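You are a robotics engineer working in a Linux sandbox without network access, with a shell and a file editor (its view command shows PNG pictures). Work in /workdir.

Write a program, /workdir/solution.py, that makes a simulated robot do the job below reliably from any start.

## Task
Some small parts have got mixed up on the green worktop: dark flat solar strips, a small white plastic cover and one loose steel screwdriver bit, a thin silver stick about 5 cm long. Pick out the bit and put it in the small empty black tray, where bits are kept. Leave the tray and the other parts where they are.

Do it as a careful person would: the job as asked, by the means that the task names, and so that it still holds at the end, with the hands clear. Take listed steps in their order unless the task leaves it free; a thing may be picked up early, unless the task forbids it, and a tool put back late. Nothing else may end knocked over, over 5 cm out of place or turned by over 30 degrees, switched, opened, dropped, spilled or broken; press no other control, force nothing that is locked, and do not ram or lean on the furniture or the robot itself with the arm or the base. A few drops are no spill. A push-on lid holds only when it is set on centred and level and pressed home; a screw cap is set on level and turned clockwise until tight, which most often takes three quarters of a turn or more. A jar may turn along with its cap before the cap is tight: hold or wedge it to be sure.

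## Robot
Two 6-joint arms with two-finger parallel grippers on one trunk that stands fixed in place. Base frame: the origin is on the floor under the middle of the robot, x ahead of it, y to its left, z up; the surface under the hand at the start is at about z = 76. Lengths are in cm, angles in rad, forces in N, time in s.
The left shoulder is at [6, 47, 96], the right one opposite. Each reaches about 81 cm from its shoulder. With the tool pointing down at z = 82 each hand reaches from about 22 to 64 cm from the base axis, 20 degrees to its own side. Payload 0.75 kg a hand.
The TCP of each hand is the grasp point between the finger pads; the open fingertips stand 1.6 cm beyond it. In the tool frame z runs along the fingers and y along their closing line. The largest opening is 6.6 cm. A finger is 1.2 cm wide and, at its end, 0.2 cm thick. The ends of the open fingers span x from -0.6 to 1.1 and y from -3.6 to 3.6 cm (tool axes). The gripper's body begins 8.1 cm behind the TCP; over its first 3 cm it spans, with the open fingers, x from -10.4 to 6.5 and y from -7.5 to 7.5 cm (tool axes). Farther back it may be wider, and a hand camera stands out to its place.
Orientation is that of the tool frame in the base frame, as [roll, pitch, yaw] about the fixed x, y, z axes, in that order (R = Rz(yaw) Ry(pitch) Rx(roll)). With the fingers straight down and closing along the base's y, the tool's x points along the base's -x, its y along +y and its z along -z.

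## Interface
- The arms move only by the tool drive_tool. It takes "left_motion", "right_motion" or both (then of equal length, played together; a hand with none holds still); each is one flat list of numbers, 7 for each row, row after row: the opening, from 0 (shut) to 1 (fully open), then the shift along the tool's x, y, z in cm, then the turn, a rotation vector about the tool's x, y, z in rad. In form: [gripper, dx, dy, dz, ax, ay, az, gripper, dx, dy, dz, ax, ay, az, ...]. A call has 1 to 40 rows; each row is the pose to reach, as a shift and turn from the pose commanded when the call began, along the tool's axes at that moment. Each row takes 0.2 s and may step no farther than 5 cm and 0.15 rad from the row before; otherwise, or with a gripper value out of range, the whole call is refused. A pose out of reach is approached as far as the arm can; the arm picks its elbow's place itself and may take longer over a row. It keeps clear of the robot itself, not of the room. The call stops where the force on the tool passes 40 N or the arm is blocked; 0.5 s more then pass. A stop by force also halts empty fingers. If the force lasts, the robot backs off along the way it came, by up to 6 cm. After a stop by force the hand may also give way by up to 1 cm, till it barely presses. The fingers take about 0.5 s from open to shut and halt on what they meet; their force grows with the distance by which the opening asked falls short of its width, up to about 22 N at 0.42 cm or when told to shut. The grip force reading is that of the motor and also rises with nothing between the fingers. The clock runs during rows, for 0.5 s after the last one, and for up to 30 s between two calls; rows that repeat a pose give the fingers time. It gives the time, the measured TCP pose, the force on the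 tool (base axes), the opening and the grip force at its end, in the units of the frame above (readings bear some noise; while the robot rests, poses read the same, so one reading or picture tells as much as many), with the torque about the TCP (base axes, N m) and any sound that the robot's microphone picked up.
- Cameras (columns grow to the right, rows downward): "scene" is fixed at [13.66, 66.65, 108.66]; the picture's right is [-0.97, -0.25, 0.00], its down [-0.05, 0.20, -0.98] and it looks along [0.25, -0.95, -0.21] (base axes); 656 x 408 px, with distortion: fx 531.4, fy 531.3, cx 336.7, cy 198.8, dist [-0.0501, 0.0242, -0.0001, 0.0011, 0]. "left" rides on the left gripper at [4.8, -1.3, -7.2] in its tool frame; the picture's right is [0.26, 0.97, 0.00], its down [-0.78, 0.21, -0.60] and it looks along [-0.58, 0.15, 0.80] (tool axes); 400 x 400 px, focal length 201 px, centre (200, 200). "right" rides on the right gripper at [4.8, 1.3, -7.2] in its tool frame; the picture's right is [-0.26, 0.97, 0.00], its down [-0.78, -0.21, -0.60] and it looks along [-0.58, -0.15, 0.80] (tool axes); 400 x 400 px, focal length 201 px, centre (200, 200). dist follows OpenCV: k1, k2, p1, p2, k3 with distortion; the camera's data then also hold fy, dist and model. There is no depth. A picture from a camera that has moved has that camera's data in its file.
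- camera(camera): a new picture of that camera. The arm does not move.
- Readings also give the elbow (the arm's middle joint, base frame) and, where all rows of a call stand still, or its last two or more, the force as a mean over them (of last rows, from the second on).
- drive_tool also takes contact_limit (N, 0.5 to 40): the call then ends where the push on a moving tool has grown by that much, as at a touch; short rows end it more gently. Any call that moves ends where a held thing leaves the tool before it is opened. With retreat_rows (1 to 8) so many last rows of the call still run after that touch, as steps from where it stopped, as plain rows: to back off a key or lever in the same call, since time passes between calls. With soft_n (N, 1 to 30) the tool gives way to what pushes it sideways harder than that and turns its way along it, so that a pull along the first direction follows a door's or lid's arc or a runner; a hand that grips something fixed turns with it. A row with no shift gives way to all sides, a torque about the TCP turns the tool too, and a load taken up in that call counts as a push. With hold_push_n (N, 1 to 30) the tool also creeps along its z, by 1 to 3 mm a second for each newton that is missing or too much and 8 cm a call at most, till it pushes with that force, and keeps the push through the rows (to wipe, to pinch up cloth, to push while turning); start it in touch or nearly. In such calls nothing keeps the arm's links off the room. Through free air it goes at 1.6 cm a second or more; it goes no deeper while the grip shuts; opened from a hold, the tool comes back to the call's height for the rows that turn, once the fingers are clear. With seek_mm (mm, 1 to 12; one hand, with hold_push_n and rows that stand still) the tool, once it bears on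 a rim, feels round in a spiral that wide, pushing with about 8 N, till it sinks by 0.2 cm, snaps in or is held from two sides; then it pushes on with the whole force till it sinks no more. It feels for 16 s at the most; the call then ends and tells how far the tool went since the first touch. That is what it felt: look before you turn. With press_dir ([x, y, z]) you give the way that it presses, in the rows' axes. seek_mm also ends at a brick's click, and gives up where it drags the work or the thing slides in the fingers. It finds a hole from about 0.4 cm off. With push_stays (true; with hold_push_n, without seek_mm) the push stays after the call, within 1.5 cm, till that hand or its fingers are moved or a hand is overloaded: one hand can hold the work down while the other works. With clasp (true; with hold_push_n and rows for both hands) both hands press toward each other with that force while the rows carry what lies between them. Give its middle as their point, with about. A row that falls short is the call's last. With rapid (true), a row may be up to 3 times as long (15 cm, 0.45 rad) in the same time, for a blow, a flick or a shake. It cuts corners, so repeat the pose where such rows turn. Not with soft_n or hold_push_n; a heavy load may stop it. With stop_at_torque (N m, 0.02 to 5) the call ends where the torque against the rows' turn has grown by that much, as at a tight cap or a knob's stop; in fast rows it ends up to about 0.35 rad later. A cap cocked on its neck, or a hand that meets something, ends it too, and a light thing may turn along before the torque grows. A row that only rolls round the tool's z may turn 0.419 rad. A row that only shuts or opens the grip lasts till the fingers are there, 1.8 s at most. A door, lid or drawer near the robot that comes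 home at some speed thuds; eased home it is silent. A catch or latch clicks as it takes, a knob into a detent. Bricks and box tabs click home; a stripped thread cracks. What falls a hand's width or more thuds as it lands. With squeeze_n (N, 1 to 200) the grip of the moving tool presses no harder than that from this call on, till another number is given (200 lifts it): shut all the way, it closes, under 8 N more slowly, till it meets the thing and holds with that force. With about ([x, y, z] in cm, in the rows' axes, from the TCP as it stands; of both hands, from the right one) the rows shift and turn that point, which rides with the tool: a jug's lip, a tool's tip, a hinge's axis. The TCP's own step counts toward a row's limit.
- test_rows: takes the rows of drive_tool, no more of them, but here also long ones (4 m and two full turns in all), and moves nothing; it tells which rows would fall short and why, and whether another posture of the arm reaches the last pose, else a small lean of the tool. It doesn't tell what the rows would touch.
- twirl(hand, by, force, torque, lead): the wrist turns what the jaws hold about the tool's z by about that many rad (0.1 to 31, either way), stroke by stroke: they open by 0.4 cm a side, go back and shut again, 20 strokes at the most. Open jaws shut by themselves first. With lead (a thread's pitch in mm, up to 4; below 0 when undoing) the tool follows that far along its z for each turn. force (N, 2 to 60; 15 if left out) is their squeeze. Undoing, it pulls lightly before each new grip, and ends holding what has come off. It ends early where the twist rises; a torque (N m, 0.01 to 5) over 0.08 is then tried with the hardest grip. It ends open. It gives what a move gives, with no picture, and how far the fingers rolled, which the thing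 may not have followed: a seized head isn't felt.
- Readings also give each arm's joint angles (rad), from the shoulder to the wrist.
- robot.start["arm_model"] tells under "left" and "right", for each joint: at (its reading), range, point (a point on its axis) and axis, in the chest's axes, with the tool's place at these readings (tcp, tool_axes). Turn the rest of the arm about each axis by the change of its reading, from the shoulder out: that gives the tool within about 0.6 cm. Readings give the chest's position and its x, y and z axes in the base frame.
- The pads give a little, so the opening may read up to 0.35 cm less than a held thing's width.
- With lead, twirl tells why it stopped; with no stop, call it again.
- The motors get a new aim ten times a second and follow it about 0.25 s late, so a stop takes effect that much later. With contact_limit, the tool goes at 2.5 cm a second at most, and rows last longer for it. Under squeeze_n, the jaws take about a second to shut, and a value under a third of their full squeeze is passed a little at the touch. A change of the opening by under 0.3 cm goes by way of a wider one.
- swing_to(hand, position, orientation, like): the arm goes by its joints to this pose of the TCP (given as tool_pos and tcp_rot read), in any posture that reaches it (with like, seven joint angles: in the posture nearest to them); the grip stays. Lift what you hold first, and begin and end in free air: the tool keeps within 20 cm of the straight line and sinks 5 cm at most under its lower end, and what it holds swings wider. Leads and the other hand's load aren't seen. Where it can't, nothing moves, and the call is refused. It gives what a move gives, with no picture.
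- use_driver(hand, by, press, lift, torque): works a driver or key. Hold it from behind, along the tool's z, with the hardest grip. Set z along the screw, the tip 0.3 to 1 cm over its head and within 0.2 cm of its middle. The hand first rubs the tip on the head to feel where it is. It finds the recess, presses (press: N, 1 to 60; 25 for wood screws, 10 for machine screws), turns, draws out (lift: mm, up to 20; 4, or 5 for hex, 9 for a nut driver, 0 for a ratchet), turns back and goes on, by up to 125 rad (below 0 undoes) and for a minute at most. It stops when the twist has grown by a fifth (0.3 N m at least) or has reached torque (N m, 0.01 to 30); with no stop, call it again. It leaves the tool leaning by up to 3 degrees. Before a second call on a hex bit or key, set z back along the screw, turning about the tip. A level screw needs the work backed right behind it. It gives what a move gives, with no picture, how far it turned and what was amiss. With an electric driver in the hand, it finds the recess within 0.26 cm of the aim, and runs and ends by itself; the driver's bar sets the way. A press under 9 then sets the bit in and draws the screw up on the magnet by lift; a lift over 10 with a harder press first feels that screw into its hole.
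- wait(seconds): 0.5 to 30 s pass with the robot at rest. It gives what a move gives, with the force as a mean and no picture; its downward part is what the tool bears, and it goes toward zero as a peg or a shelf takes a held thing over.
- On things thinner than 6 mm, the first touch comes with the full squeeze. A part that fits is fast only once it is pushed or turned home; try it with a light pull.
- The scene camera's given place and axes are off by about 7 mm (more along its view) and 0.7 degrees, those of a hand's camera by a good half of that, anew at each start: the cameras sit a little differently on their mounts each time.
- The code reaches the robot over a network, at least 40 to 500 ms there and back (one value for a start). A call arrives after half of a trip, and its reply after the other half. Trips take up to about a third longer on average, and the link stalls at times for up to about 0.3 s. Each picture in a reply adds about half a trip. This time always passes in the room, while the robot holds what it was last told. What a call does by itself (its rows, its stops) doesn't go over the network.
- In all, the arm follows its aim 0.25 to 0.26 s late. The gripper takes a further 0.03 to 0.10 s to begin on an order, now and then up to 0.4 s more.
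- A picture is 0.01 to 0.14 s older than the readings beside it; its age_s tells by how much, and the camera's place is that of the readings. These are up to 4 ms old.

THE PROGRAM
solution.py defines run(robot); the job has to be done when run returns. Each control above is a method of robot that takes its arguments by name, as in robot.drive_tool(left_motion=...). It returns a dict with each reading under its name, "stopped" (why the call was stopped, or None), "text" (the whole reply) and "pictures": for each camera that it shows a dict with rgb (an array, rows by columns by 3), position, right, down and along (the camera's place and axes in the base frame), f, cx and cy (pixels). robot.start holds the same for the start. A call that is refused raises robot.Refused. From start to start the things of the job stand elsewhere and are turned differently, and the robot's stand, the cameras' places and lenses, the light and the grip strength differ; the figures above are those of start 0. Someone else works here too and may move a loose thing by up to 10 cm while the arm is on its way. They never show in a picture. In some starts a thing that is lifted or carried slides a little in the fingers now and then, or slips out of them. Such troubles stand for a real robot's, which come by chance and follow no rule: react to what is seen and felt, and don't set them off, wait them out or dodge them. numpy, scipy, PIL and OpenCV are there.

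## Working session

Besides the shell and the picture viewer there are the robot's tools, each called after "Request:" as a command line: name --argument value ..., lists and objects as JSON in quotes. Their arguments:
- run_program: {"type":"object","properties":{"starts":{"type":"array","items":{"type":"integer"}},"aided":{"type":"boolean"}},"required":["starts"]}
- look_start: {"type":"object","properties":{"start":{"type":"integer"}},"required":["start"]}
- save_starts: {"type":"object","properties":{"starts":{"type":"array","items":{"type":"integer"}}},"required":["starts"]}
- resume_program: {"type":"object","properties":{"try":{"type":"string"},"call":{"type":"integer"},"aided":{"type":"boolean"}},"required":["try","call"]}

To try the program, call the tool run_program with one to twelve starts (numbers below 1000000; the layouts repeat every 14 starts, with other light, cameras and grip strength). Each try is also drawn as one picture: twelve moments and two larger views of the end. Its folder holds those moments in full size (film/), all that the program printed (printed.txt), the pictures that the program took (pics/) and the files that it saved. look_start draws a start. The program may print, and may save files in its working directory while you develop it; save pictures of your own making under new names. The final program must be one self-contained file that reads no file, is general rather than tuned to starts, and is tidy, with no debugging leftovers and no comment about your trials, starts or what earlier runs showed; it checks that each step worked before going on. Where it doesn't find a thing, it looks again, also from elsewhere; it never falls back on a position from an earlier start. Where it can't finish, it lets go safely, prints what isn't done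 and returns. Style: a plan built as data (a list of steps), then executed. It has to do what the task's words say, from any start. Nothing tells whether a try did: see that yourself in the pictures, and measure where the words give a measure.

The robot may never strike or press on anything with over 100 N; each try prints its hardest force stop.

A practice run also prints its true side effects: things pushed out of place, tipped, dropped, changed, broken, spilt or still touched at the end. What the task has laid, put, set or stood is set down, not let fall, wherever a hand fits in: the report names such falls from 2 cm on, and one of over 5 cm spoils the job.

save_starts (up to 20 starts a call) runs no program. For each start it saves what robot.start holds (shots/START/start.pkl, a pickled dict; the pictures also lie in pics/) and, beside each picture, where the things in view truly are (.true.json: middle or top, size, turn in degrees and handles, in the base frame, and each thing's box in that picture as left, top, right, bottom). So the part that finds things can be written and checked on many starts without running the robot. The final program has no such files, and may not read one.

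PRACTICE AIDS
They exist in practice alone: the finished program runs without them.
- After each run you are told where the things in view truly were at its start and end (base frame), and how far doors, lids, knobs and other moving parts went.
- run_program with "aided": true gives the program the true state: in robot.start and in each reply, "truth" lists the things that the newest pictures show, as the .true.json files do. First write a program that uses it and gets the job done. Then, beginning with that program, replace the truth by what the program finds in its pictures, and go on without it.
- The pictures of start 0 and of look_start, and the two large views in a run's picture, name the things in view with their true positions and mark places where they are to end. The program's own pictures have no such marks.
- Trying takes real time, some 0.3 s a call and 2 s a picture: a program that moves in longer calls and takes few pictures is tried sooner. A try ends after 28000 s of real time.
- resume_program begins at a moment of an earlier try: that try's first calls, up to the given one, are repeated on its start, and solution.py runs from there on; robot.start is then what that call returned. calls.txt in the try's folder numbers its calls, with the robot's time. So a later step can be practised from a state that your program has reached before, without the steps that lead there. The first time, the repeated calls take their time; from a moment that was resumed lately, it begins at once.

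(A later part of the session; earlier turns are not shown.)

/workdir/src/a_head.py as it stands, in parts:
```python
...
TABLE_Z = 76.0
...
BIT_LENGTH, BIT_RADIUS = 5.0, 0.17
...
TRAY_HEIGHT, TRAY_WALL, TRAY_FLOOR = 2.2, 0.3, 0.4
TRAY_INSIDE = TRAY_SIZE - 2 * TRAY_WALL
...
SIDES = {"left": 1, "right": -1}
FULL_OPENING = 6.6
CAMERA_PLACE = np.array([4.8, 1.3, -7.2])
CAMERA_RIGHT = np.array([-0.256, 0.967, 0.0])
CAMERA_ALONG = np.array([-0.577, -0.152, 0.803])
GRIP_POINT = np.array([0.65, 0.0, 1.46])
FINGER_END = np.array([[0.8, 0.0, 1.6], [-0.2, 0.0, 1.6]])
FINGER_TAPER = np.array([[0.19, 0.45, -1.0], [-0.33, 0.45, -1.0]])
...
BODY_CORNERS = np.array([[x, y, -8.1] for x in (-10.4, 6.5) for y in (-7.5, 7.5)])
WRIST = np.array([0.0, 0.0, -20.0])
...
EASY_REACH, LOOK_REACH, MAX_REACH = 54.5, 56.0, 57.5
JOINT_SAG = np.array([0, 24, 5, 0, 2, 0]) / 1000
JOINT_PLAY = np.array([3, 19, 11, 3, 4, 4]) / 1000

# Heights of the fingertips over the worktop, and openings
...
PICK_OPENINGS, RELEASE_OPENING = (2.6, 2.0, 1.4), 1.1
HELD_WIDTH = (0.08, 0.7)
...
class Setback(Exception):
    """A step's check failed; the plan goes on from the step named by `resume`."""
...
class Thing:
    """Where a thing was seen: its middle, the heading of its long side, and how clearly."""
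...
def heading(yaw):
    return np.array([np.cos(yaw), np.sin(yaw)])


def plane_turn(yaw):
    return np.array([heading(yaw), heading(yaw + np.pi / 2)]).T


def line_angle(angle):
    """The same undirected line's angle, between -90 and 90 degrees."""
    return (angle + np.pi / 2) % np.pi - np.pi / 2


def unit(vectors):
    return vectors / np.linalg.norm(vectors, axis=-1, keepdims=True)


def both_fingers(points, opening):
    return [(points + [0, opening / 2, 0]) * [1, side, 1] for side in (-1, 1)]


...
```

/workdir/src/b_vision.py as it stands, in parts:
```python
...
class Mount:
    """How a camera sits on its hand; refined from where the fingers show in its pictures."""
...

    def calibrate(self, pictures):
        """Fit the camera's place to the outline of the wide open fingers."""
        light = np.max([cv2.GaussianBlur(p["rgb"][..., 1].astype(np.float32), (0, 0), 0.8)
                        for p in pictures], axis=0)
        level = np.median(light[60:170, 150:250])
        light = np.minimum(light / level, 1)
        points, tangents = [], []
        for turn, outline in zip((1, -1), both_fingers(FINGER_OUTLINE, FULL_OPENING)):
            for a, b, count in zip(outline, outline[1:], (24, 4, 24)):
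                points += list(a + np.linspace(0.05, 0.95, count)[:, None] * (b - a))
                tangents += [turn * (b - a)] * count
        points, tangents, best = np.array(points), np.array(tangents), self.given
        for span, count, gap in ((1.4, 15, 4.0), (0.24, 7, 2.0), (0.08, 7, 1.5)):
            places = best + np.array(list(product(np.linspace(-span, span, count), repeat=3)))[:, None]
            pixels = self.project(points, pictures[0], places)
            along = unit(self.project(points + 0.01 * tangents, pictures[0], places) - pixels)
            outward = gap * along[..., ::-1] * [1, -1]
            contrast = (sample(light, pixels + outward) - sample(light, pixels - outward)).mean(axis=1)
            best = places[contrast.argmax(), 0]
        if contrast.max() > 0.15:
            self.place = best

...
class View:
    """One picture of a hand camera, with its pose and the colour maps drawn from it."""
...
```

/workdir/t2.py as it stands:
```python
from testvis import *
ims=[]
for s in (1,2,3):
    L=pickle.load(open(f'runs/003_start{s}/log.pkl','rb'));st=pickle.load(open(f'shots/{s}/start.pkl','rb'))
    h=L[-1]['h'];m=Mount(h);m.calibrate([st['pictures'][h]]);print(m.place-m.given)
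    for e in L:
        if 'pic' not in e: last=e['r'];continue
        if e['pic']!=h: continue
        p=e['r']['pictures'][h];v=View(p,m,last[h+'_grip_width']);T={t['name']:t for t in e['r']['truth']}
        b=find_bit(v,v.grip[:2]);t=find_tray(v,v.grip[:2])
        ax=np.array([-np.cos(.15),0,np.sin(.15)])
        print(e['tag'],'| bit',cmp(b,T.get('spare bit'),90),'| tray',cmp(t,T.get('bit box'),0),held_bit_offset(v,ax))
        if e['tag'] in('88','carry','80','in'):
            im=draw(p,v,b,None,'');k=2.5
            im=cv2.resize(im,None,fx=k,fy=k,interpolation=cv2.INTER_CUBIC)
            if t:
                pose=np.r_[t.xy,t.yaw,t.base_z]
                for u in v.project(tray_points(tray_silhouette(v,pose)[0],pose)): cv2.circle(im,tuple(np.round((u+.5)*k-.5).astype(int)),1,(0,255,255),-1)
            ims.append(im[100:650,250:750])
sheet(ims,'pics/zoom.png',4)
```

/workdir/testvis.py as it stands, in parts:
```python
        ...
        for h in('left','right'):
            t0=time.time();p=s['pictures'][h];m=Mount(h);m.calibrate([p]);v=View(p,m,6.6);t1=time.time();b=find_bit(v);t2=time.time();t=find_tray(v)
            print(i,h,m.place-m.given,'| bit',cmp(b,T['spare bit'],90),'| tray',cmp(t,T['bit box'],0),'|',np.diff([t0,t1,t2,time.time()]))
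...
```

View /workdir/pics/sheet.png

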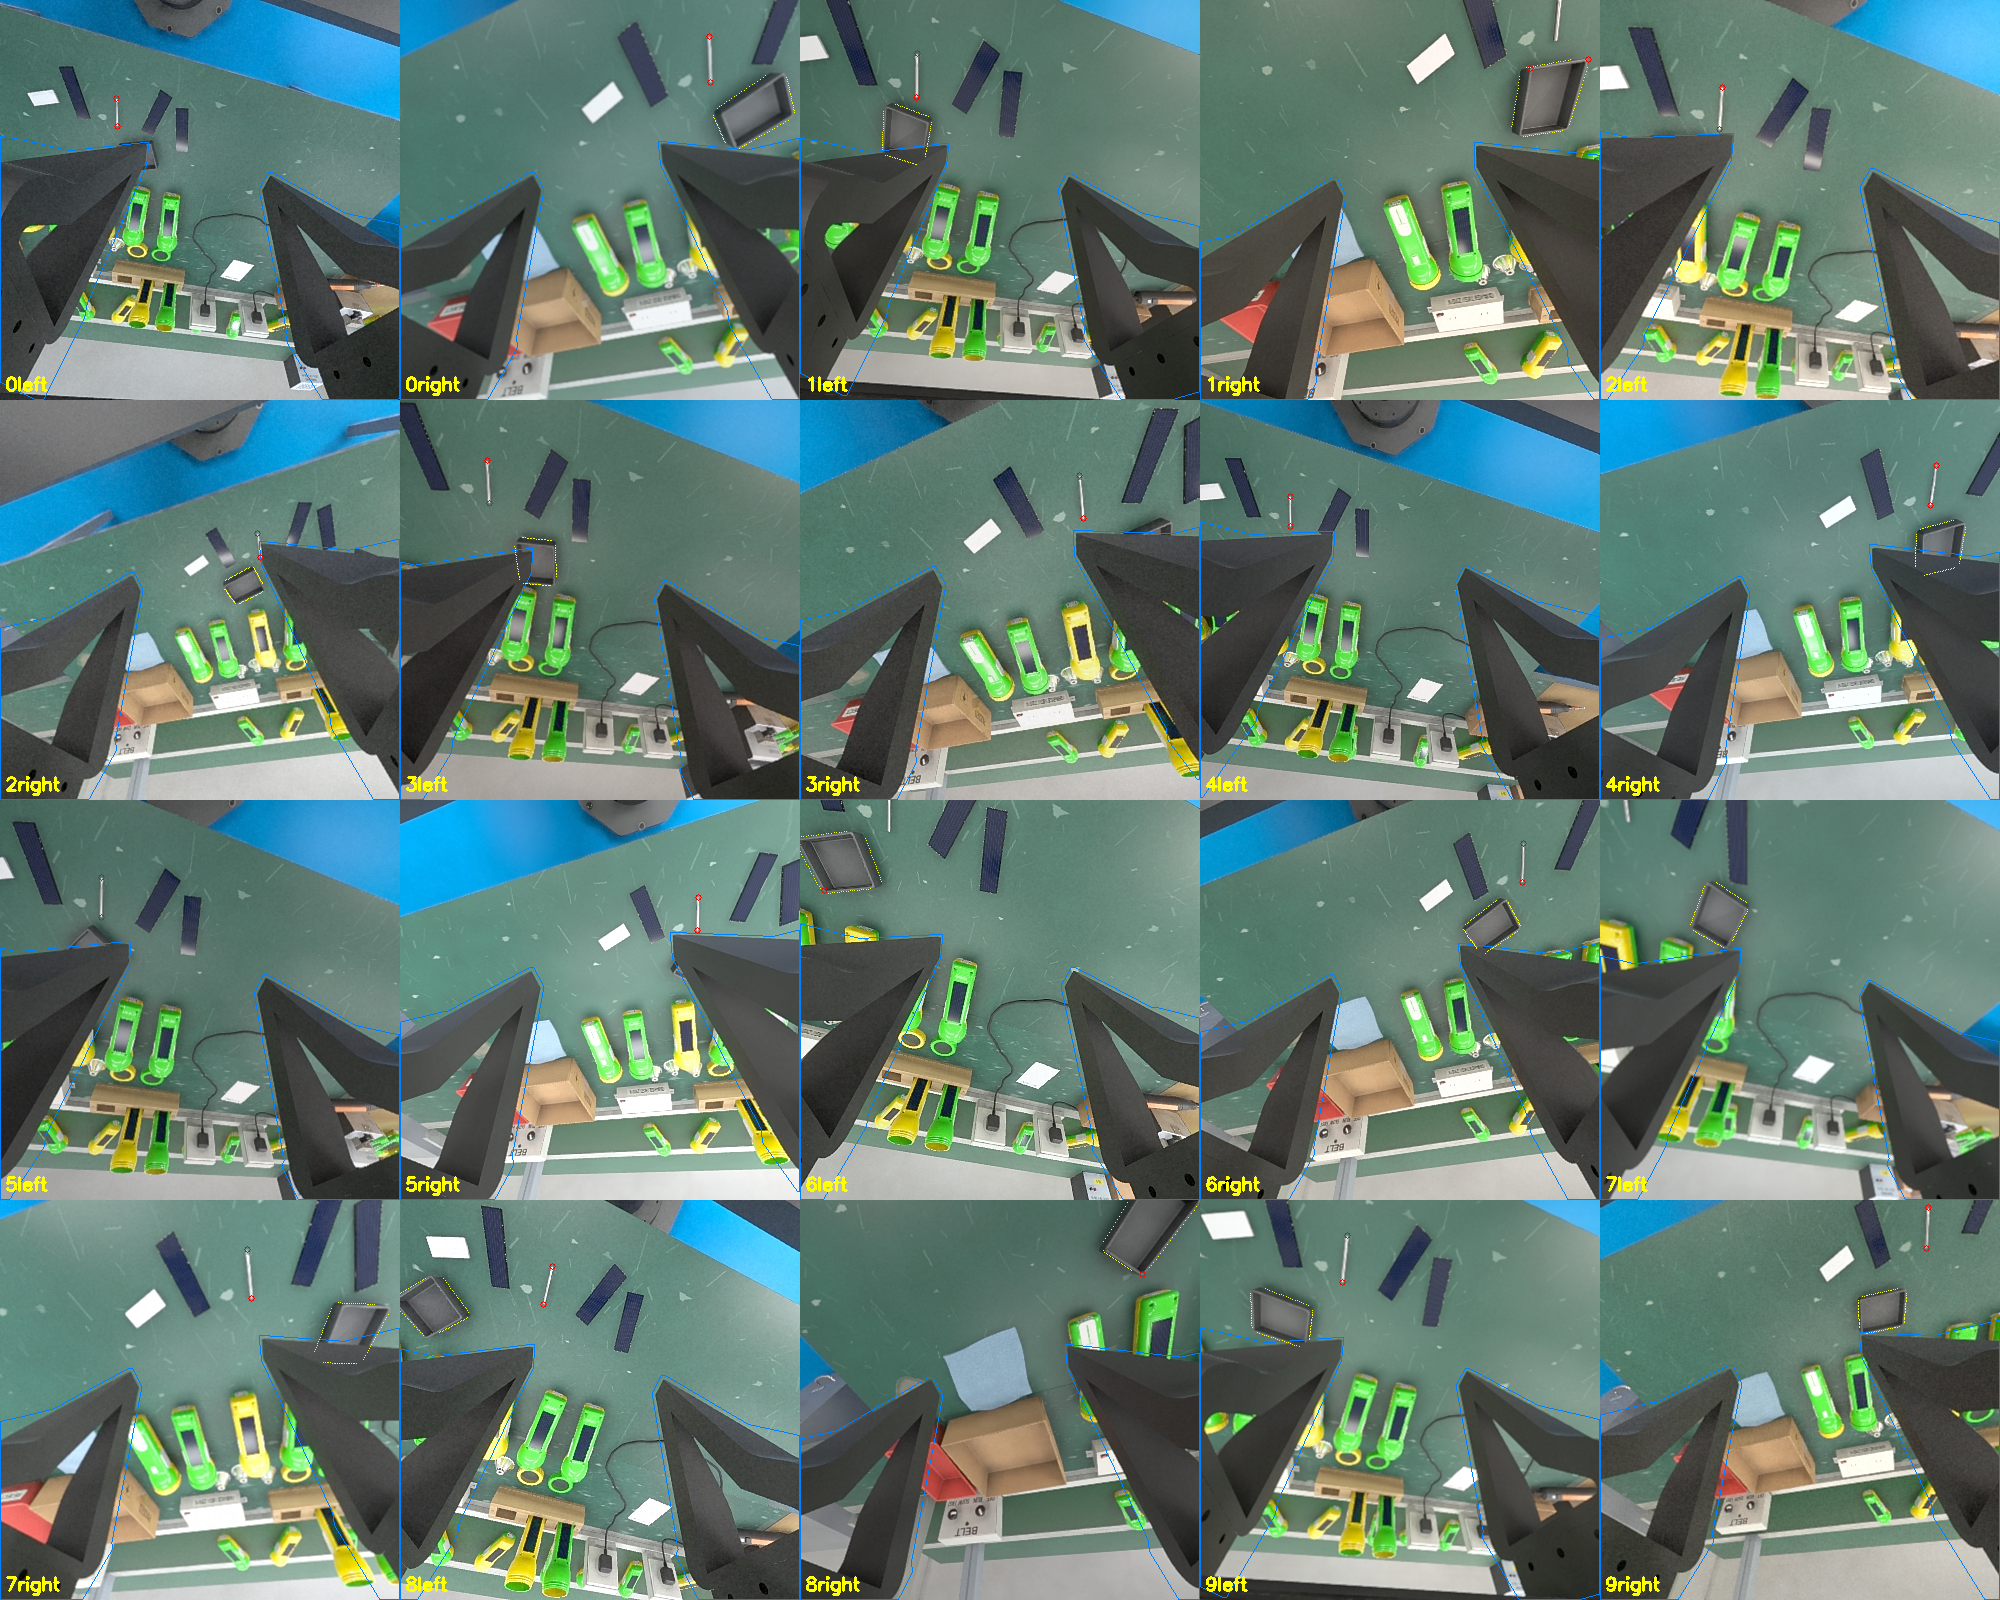

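```bash
cd /workdir && cat > src/c_arm.py <<'E'


# ---------------------------------------------------------------- moving

def tool_rotation(attitude):
    """Fingers down, then leaned along the heading (pitch), across it (roll) and turned (yaw)."""
    return Rotation.from_euler("ZXY", np.asarray(attitude) * [1, 1, -1]).as_matrix() @ FINGERS_DOWN


def rotation_vector(matrix):
    return Rotation.from_matrix(matrix).as_rotvec()


class Chain:
    """The kinematics of an arm's six turning joints, in the base frame."""

    def __init__(self, start, side):
        model, chest = start["arm_model"][side], np.array(start["chest position"])
        self.used = [i for i, axis in enumerate(model["axis"]) if np.linalg.norm(axis) > 0.5]
        self.zero = np.array(model["at"])[self.used]
        self.points = np.array(model["point"])[self.used] + chest
        self.axes = unit(np.array(model["axis"])[self.used])
        self.tool_pos = np.array(model["tcp"]) + chest
        self.tool_rot = Rotation.from_matrix(np.array(model["tool_axes"]).T).as_matrix()
        self.shoulder = self.points[1]

    def forward(self, joints):
        """The tool's position and rotation, and the Jacobian."""
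        rot, shift, axes, points = np.eye(3), np.zeros(3), [], []
        turns = Rotation.from_rotvec(self.axes * (joints - self.zero)[:, None]).as_matrix()
        for axis, point, turn in zip(self.axes, self.points, turns):
            axes.append(rot @ axis)
            points.append(rot @ point + shift)
            shift, rot = shift + rot @ (point - turn @ point), rot @ turn
        pos, axes = rot @ self.tool_pos + shift, np.array(axes)
        return pos, rot @ self.tool_rot, np.vstack([np.cross(axes, pos - points).T, axes.T])

    def inverse(self, pos, rot, joints):
        for _ in range(40):
            at, turned, jacobian = self.forward(joints)
            error = np.append(pos - at, rotation_vector(rot @ turned.T))
            if np.abs(error).max() < 1e-4:
                return joints
            change = np.linalg.lstsq(jacobian, error, rcond=None)[0]
            joints = joints + change * min(1, 0.3 / np.abs(change).max())
        raise Setback("the arm cannot get there")

    def stretch(self, grip, rot):
        """The distance from shoulder to wrist; takes one pose or many."""
        return np.linalg.norm(grip + rot @ (WRIST - GRIP_POINT) - self.shoulder, axis=-1)


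class Arm:
    """One arm, steered by its grip point and attitude (yaw, roll, pitch).

    Each soft joint trails its command by a sag and by a play that changes sides with its
    direction. The commands lead by both, so that the hand follows straight lines.
    """

    def __init__(self, robot, side):
        self.robot, self.side, self.sign = robot, side, SIDES[side]
        self.chain = Chain(robot.start, side)
        self.read(robot.start)
        self.resync()
        self.opening = self.width
        self.mount = Mount(side)
        if self.width > FULL_OPENING - 0.1:
            self.mount.calibrate(robot.start["pictures"][side])

    def read(self, reply):
        self.joints = np.array(reply[f"{self.side}_joint angles"])[self.chain.used]
        self.width = reply[f"{self.side}_grip_width"]
        self.lift_force = (reply.get(f"{self.side}_mean force") or reply[f"{self.side}_ft_force"])[2]
        pos, self.rot, _ = self.chain.forward(self.joints)
        self.grip = pos + self.rot @ GRIP_POINT
        self.attitude = Rotation.from_matrix(self.rot @ FINGERS_DOWN).as_euler("ZXY") * [1, 1, -1]

    def resync(self):
        self.sag, self.play = JOINT_SAG, np.zeros(6)
        self.command, self.wanted = self.joints - self.sag, self.joints

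    @property
    def height(self):
        return self.grip[2] - TABLE_Z - BIT_RADIUS

    @property
    def holding(self):
        return self.opening == 0 and HELD_WIDTH[0] < self.width < HELD_WIDTH[1]

    def drive(self, commands, rest=2):
        """Go through the joint commands, then rest for some rows."""
        pos, rot, _ = self.chain.forward(self.command)
        rows = []
        for command in [*commands, *[commands[-1]] * rest]:
            at, turned, _ = self.chain.forward(command)
            rows += [min(self.opening / FULL_OPENING, 1), *rot.T @ (at - pos), *rotation_vector(rot.T @ turned)]
        try:
            reply = self.robot.drive_tool(**{f"{self.side}_motion": [float(value) for value in rows]})
        except self.robot.Refused as refusal:
            raise Setback(f"a move was refused: {refusal}") from refusal
        self.command = commands[-1]
        self.read(reply)
        if reply["stopped"] or "out of reach" in reply["text"]:
            self.resync()
            raise Setback(reply["stopped"] or "a pose was out of reach")

    def lead(self, grip, attitude):
        """The joint command that brings the hand from the last wanted pose to this one."""
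        rot = tool_rotation(attitude)
        joints = self.chain.inverse(grip - rot @ GRIP_POINT, rot, self.wanted)
        change = joints - self.wanted
        self.play = np.clip(self.play + change / PLAY_ONSET, -1, 1)
        self.wanted = joints
        return joints - self.sag + JOINT_PLAY * self.play

    def move(self, grip, attitude=None, pace=2.0):
        """A straight move, `pace` cm a row; afterwards the joints' sag is taken anew."""
        start = np.append(self.grip, self.attitude)
        goal = np.append(grip, self.attitude if attitude is None else attitude)
        way = goal - start
        count = int(max(np.linalg.norm(way[:3]) / pace, np.abs(way[3:]).sum() / 0.06)) + 1
        for chunk in np.array_split(np.arange(1, count + 1), -(-count // 30)):
            self.wanted = self.joints
            self.drive([self.lead(*np.split(start + way * k / count, 2)) for k in chunk])
        self.sag = self.joints - self.command + JOINT_PLAY * self.play

    def rise_to(self, height):
        if self.height < height - 0.3:
            self.move(self.grip + [0, 0, height - self.height], pace=1.0)

    def set_opening(self, opening):
        self.opening = opening
        self.drive([self.command], rest=5)

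    def touch_down(self, lowest):
        """Sink in small steps until the fingertips bear lightly on something; gives that height."""
        self.wanted = self.joints
        goal, attitude, free_force, lag = self.grip.copy(), self.attitude, 5.0, 0.0
        while self.height > lowest:
            before = self.grip[2]
            goal[2] -= TOUCH_STEP
            self.drive([self.lead(goal, attitude)])
            if before - self.grip[2] > 0.8 * TOUCH_STEP:
                free_force, lag = max(self.lift_force, 5.0), self.grip[2] - goal[2]
                continue
            behind = self.grip[2] - goal[2] - lag
            if (behind > 0.2 and self.lift_force > free_force + 2.5) or behind > 0.9:
                return self.height
        raise Setback("the fingers met nothing where the surface should be")

    def ease_off(self):
        """Take the push off the fingertips without lifting them."""
        self.wanted = self.joints
        self.drive([self.lead(self.grip, self.attitude)])

    def within_reach(self, grip, attitude, reach=LOOK_REACH):
        """The place itself or, where it is too far, the nearest one toward the shoulder."""
        grip, rot = np.array(grip, float), tool_rotation(attitude)
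        inward = np.append(unit(self.chain.shoulder[:2] - grip[:2]), 0)
        while self.chain.stretch(grip, rot) > reach:
            grip += 0.25 * inward
        return grip

    def look(self):
        return View(self.robot.camera(camera=self.side)["pictures"][self.side], self.mount, self.width)


def over(xy, height):
    """The grip point's place when the fingertips are `height` over the worktop."""
    return np.append(xy, TABLE_Z + BIT_RADIUS + height)


def bit_axis(rot, yaw):
    """The level line of heading `yaw`, in tool axes."""
    return np.append(heading(yaw), 0) @ rot


# ---------------------------------------------------------------- planning

@dataclass
class Pose:
    xy: np.ndarray
    attitude: np.ndarray
    cost: float


def posture_cost(chain, grips, rots):
    """Grows as the arm nears full stretch and as the gripper's body nears the worktop."""
    stretch = chain.stretch(grips, rots)
    body = ((BODY_CORNERS - GRIP_POINT) @ rots[:, 2].T).min(axis=0)
    cost = 0.5 * np.maximum(stretch - EASY_REACH, 0) + 0.4 * np.maximum(5.0 - body, 0)
    return np.where((stretch > MAX_REACH) | (body < 2.5), np.inf, cost)


def tray_fit(tray, rots, axes, offset):
    """For each rotation: the grip's place that centres bit and fingers in the tray, and the room left."""
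    points = [(offset + end * BIT_LENGTH / 2) * axes for end in (-1, 1)]
    for tips, taper in zip(both_fingers(FINGER_END + [0, 0.2, 0], RELEASE_OPENING), both_fingers(FINGER_TAPER, 0)):
        for tip, edge in zip(tips - GRIP_POINT, taper):
            tip, edge = rots @ tip, rots @ edge
            points += [tip, tip + edge * (TRAY_HEIGHT - TRAY_FLOOR - tip[:, 2:]) / edge[:, 2:]]
    local = np.array(points)[..., :2] @ plane_turn(tray.yaw)
    low, high = local.min(axis=0), local.max(axis=0)
    return tray.xy - (low + high) / 2 @ plane_turn(tray.yaw).T, (TRAY_INSIDE - high + low).min(axis=1) / 2


def plan_place(chain, tray, axis, offset, yaw):
    """The best pose to set down a bit held along `axis` (tool axes), coming from heading `yaw`."""
    pitch = np.arctan2(axis[2], -axis[0])
    attitudes = np.array(list(product(np.radians(np.arange(-120, 121, 4)), np.linspace(-0.5, 0.5, 21),
                                      pitch + np.array([0, 0.08, 0.16]))))
    rots = tool_rotation(attitudes)
    places, room = tray_fit(tray, rots, rots @ axis, offset)
    grips = np.column_stack([places, np.full(len(places), TABLE_Z + TRAY_FLOOR)])
    cost = (posture_cost(chain, grips, rots) + np.where(room < 0.3, np.inf, 5 * np.maximum(1.1 - room, 0))
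            + np.abs(attitudes - [yaw, 0, pitch]) @ [0.2, 1.5, 4.0])
    best = cost.argmin()
    return Pose(places[best], attitudes[best], cost[best])


def plan_pick(chain, bit, tray):
    """The pose to take the bit in that also suits setting it down in the tray."""
    best = Pose(bit.xy, np.zeros(3), np.inf)
    for yaw, pitch in product(bit.yaw + np.array([-np.pi, 0, np.pi]), np.arange(0.15, 0.66, 0.05)):
        if abs(yaw) < np.radians(120):
            attitudes = np.array([[yaw, roll, pitch] for roll in np.linspace(-0.2, 0.2, 9)])
            rots = tool_rotation(attitudes)
            cost = (posture_cost(chain, over(bit.xy, 0), rots) + np.abs(attitudes) @ [0.2, 6.0, 2.0]
                    + min(plan_place(chain, tray, bit_axis(rots[0], yaw), 0.0, yaw).cost, 20))
            if cost.min() < best.cost:
                best = Pose(bit.xy, attitudes[cost.argmin()], cost.min())
    return best
E
python - <<'E'
a=open('/workdir/src/a_head.py').read()
a=a.replace("FULL_OPENING = 6.6\n","FULL_OPENING = 6.6\nFINGERS_DOWN = np.diag([-1.0, 1.0, -1.0])\n")
a=a.replace("JOINT_PLAY = np.array([3, 19, 11, 3, 4, 4]) / 1000\n","JOINT_PLAY = np.array([3, 17, 10, 3, 4, 4]) / 1000\nPLAY_ONSET = 0.0005\nTOUCH_STEP = 0.25\n")
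open('/workdir/src/a_head.py','w').write(a)
b=open('/workdir/src/b_vision.py').read()
b=b.replace('''    def calibrate(self, pictures):''','''    def calibrate(self, picture):''')
b=b.replace('''        light = np.max([cv2.GaussianBlur(p["rgb"][..., 1].astype(np.float32), (0, 0), 0.8)
                        for p in pictures], axis=0)
''','''        light = cv2.GaussianBlur(picture["rgb"][..., 1].astype(np.float32), (0, 0), 0.8)
''')
b=b.replace("pictures[0]","picture")
open('/workdir/src/b_vision.py','w').write(b)
E
sed -i 's/m.calibrate(\[p\])/m.calibrate(p)/' testvis.py; sed -i "s/m.calibrate(\[st\['pictures'\]\[h\]\])/m.calibrate(st['pictures'][h])/" t2.py
cat src/a_head.py src/b_vision.py src/c_arm.py > vis.py
cat > tplan.py <<'E'
from testvis import *
s=pickle.load(open('shots/0/start.pkl','rb'));C={h:Chain(s,h) for h in SIDES}
for i in range(14):
    T={}
    for j in range(i,60,14):
      for c in('scene','left','right'): T.update({t['name']:t for t in json.load(open(f'shots/{j}/pics/000_{c}.true.json'))['things']})
    bit=Thing(np.array(T['spare bit']['centre'][:2]),0.,1,5);tray=Thing(np.array(T['bit box']['centre'][:2]),line_angle(np.radians(T['bit box']['yaw'])),1)
    for h in C:
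        t0=time.time();p=plan_pick(C[h],bit,tray);t1=time.time()-t0
        if not np.isfinite(p.cost): print(i,h,'no');continue
        R=tool_rotation(p.attitude);ax=bit_axis(R,p.attitude[0]);q=plan_place(C[h],tray,ax,0,p.attitude[0]);Q=tool_rotation(q.attitude)
        print(i,h,bit.xy,tray.xy,round(np.degrees(tray.yaw)),'pick',np.degrees(p.attitude).round(),round(p.cost,2),round(C[h].stretch(over(bit.xy,0),R),1),'place',np.degrees(q.attitude).round(),q.xy-tray.xy,round(C[h].stretch(over(q.xy,.4),Q),1),tray_fit(tray,Q[None],(Q@ax)[None],0)[1],round(t1,2))
E
python tplan.py
```

```text
0 left [38.5  2. ] [46.3  6.8] -71 pick [0. 0. 9.] 1.21 54.1 place [-64.   0.   9.] [0.04 0.01] 54.6 [0.97] 0.09
0 right [38.5  2. ] [46.3  6.8] -71 pick [ 0.  0. 26.] 5.95 54.5 place [76.  0. 35.] [0.57 0.61] 57.4 [0.61] 0.09
1 left [33.5  2. ] [41.7  0.9] -8 pick [ 0.  0. 11.] 1.24 51.0 place [ 0. -6. 11.] [-0.02 -0.18] 54.6 [0.97] 0.08
1 right [33.5  2. ] [41.7  0.9] -8 pick [ 0.  0. 11.] 1.67 54.5 place [-12.  11.  11.] [0.07 0.46] 54.9 [0.96] 0.08
2 left [38.5 -3. ] [46.5 -7.7] -75 pick [ 0.  0. 34.] 4.67 54.2 place [-60.   0.  34.] [0.51 0.09] 56.8 [0.75] 0.09
2 right [38.5 -3. ] [46.5 -7.7] -75 pick [ 0.  0. 11.] 1.42 52.7 place [96.  0. 11.] [0.07 0.02] 54.4 [0.96] 0.09
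3 left [38.5  7. ] [48.4 14.7] 9 pick [0. 0. 9.] 0.99 50.0 place [0. 0. 9.] [ 0.01 -0.04] 51.4 [0.96] 0.09
3 right [38.5  7. ] [48.4 14.7] 9 pick [ 0. 11. 23.] 22.7 55.8 place [-120.  -29.   23.] [-1.64  0.04] 82.8 [0.26] 0.08
4 left [38.5 -3. ] [48.  -1.2] 5 pick [ 0.  0. 32.] 3.55 54.6 place [-28.   0.  32.] [ 0.32 -0.59] 54.8 [0.67] 0.08
4 right [38.5 -3. ] [48.  -1.2] 5 pick [ 0.  0. 17.] 2.22 51.5 place [-4. 14. 17.] [-0.04  0.5 ] 55.0 [0.9] 0.09
5 left [38.5 -3. ] [47.1 -3. ] 53 pick [ 0.  0. 32.] 5.21 54.6 place [-60.  -3.  32.] [-0.38 -0.55] 54.6 [0.38] 0.09
5 right [38.5 -3. ] [47.1 -3. ] 53 pick [ 0.  0. 17.] 1.49 51.5 place [48.  0. 17.] [ 0.08 -0.06] 54.5 [0.96] 0.08
6 left [33.5  7. ] [41.5  1.6] -66 pick [ 0.  0. 11.] 1.29 46.6 place [-60.   0.  11.] [0.07 0.03] 54.1 [0.96] 0.07
6 right [33.5  7. ] [41.5  1.6] -66 pick [ 0.  9. 23.] 3.45 54.7 place [104.  -6.  23.] [0.47 0.21] 54.4 [0.87] 0.08
7 left [33.5  2. ] [43.4 14. ] -16 pick [0. 0. 9.] 0.96 51.5 place [-8.  0.  9.] [0.01 0.04] 47.8 [0.97] 0.09
7 right [33.5  2. ] [43.4 14. ] -16 pick [ 0.  0. 11.] 20.42 54.5 place [-120.  -29.   11.] [-1.54  0.44] 75.5 [0.27] 0.09
8 left [33.5 -3. ] [ 42.5 -17.9] -44 pick [ 0.  0. 17.] 20.62 54.5 place [-120.  -29.   17.] [-1.1   0.72] 79.5 [0.03] 0.09
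8 right [33.5 -3. ] [ 42.5 -17.9] -44 pick [0. 0. 9.] 1.05 50.6 place [-36.   0.   9.] [0.03 0.03] 46.2 [0.97] 0.09
9 left [33.5 -3. ] [ 43.1 -10.5] 85 pick [ 0.  0. 32.] 5.77 52.8 place [-72.   0.  36.] [ 0.64 -0.31] 57.5 [0.64] 0.09
9 right [33.5 -3. ] [ 43.1 -10.5] 85 pick [0. 0. 9.] 1.25 50.6 place [76.  0.  9.] [ 0.04 -0.  ] 50.0 [0.96] 0.09
10 left [33.5 -3. ] [43.   0.7] 2 pick [ 0.  0. 17.] 1.57 54.5 place [ 0. -6. 17.] [ 0.01 -0.31] 54.5 [0.94] 0.09
10 right [33.5 -3. ] [43.   0.7] 2 pick [ 0.  0. 11.] 1.64 50.1 place [-4. 14. 11.] [-0.02  0.57] 54.5 [0.93] 0.09
11 left [38.5  7. ] [48.4 17. ] 18 pick [0. 0. 9.] 1.02 50.0 place [12.  0.  9.] [ 0.01 -0.05] 50.3 [0.96] 0.09
11 right [38.5  7. ] [48.4 17. ] 18 pick [ 0. 11. 23.] 22.7 55.8 place [-120.  -29.   23.] [-1.51  0.12] 84.8 [0.2] 0.09
12 left [43.5  2. ] [52.1  7.1] -16 pick [ 0.  0. 20.] 1.63 54.5 place [-24.   0.  20.] [-0.05 -0.17] 54.7 [0.95] 0.09
12 right [43.5  2. ] [52.1  7.1] -16 pick [ 0.  6. 29.] 21.78 54.7 place [-120.  -29.   29.] [-2.07  0.59] 81.7 [0.27] 0.09
13 left [38.5  2. ] [47.3  5.9] -88 pick [ 0.  0. 14.] 1.47 52.9 place [-80.   0.  14.] [0.11 0.  ] 54.6 [0.97] 0.12
13 right [38.5  2. ] [47.3  5.9] -88 pick [ 0.  0. 32.] 4.79 53.7 place [68.  0. 32.] [0.53 0.13] 57.4 [0.7] 0.17
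```

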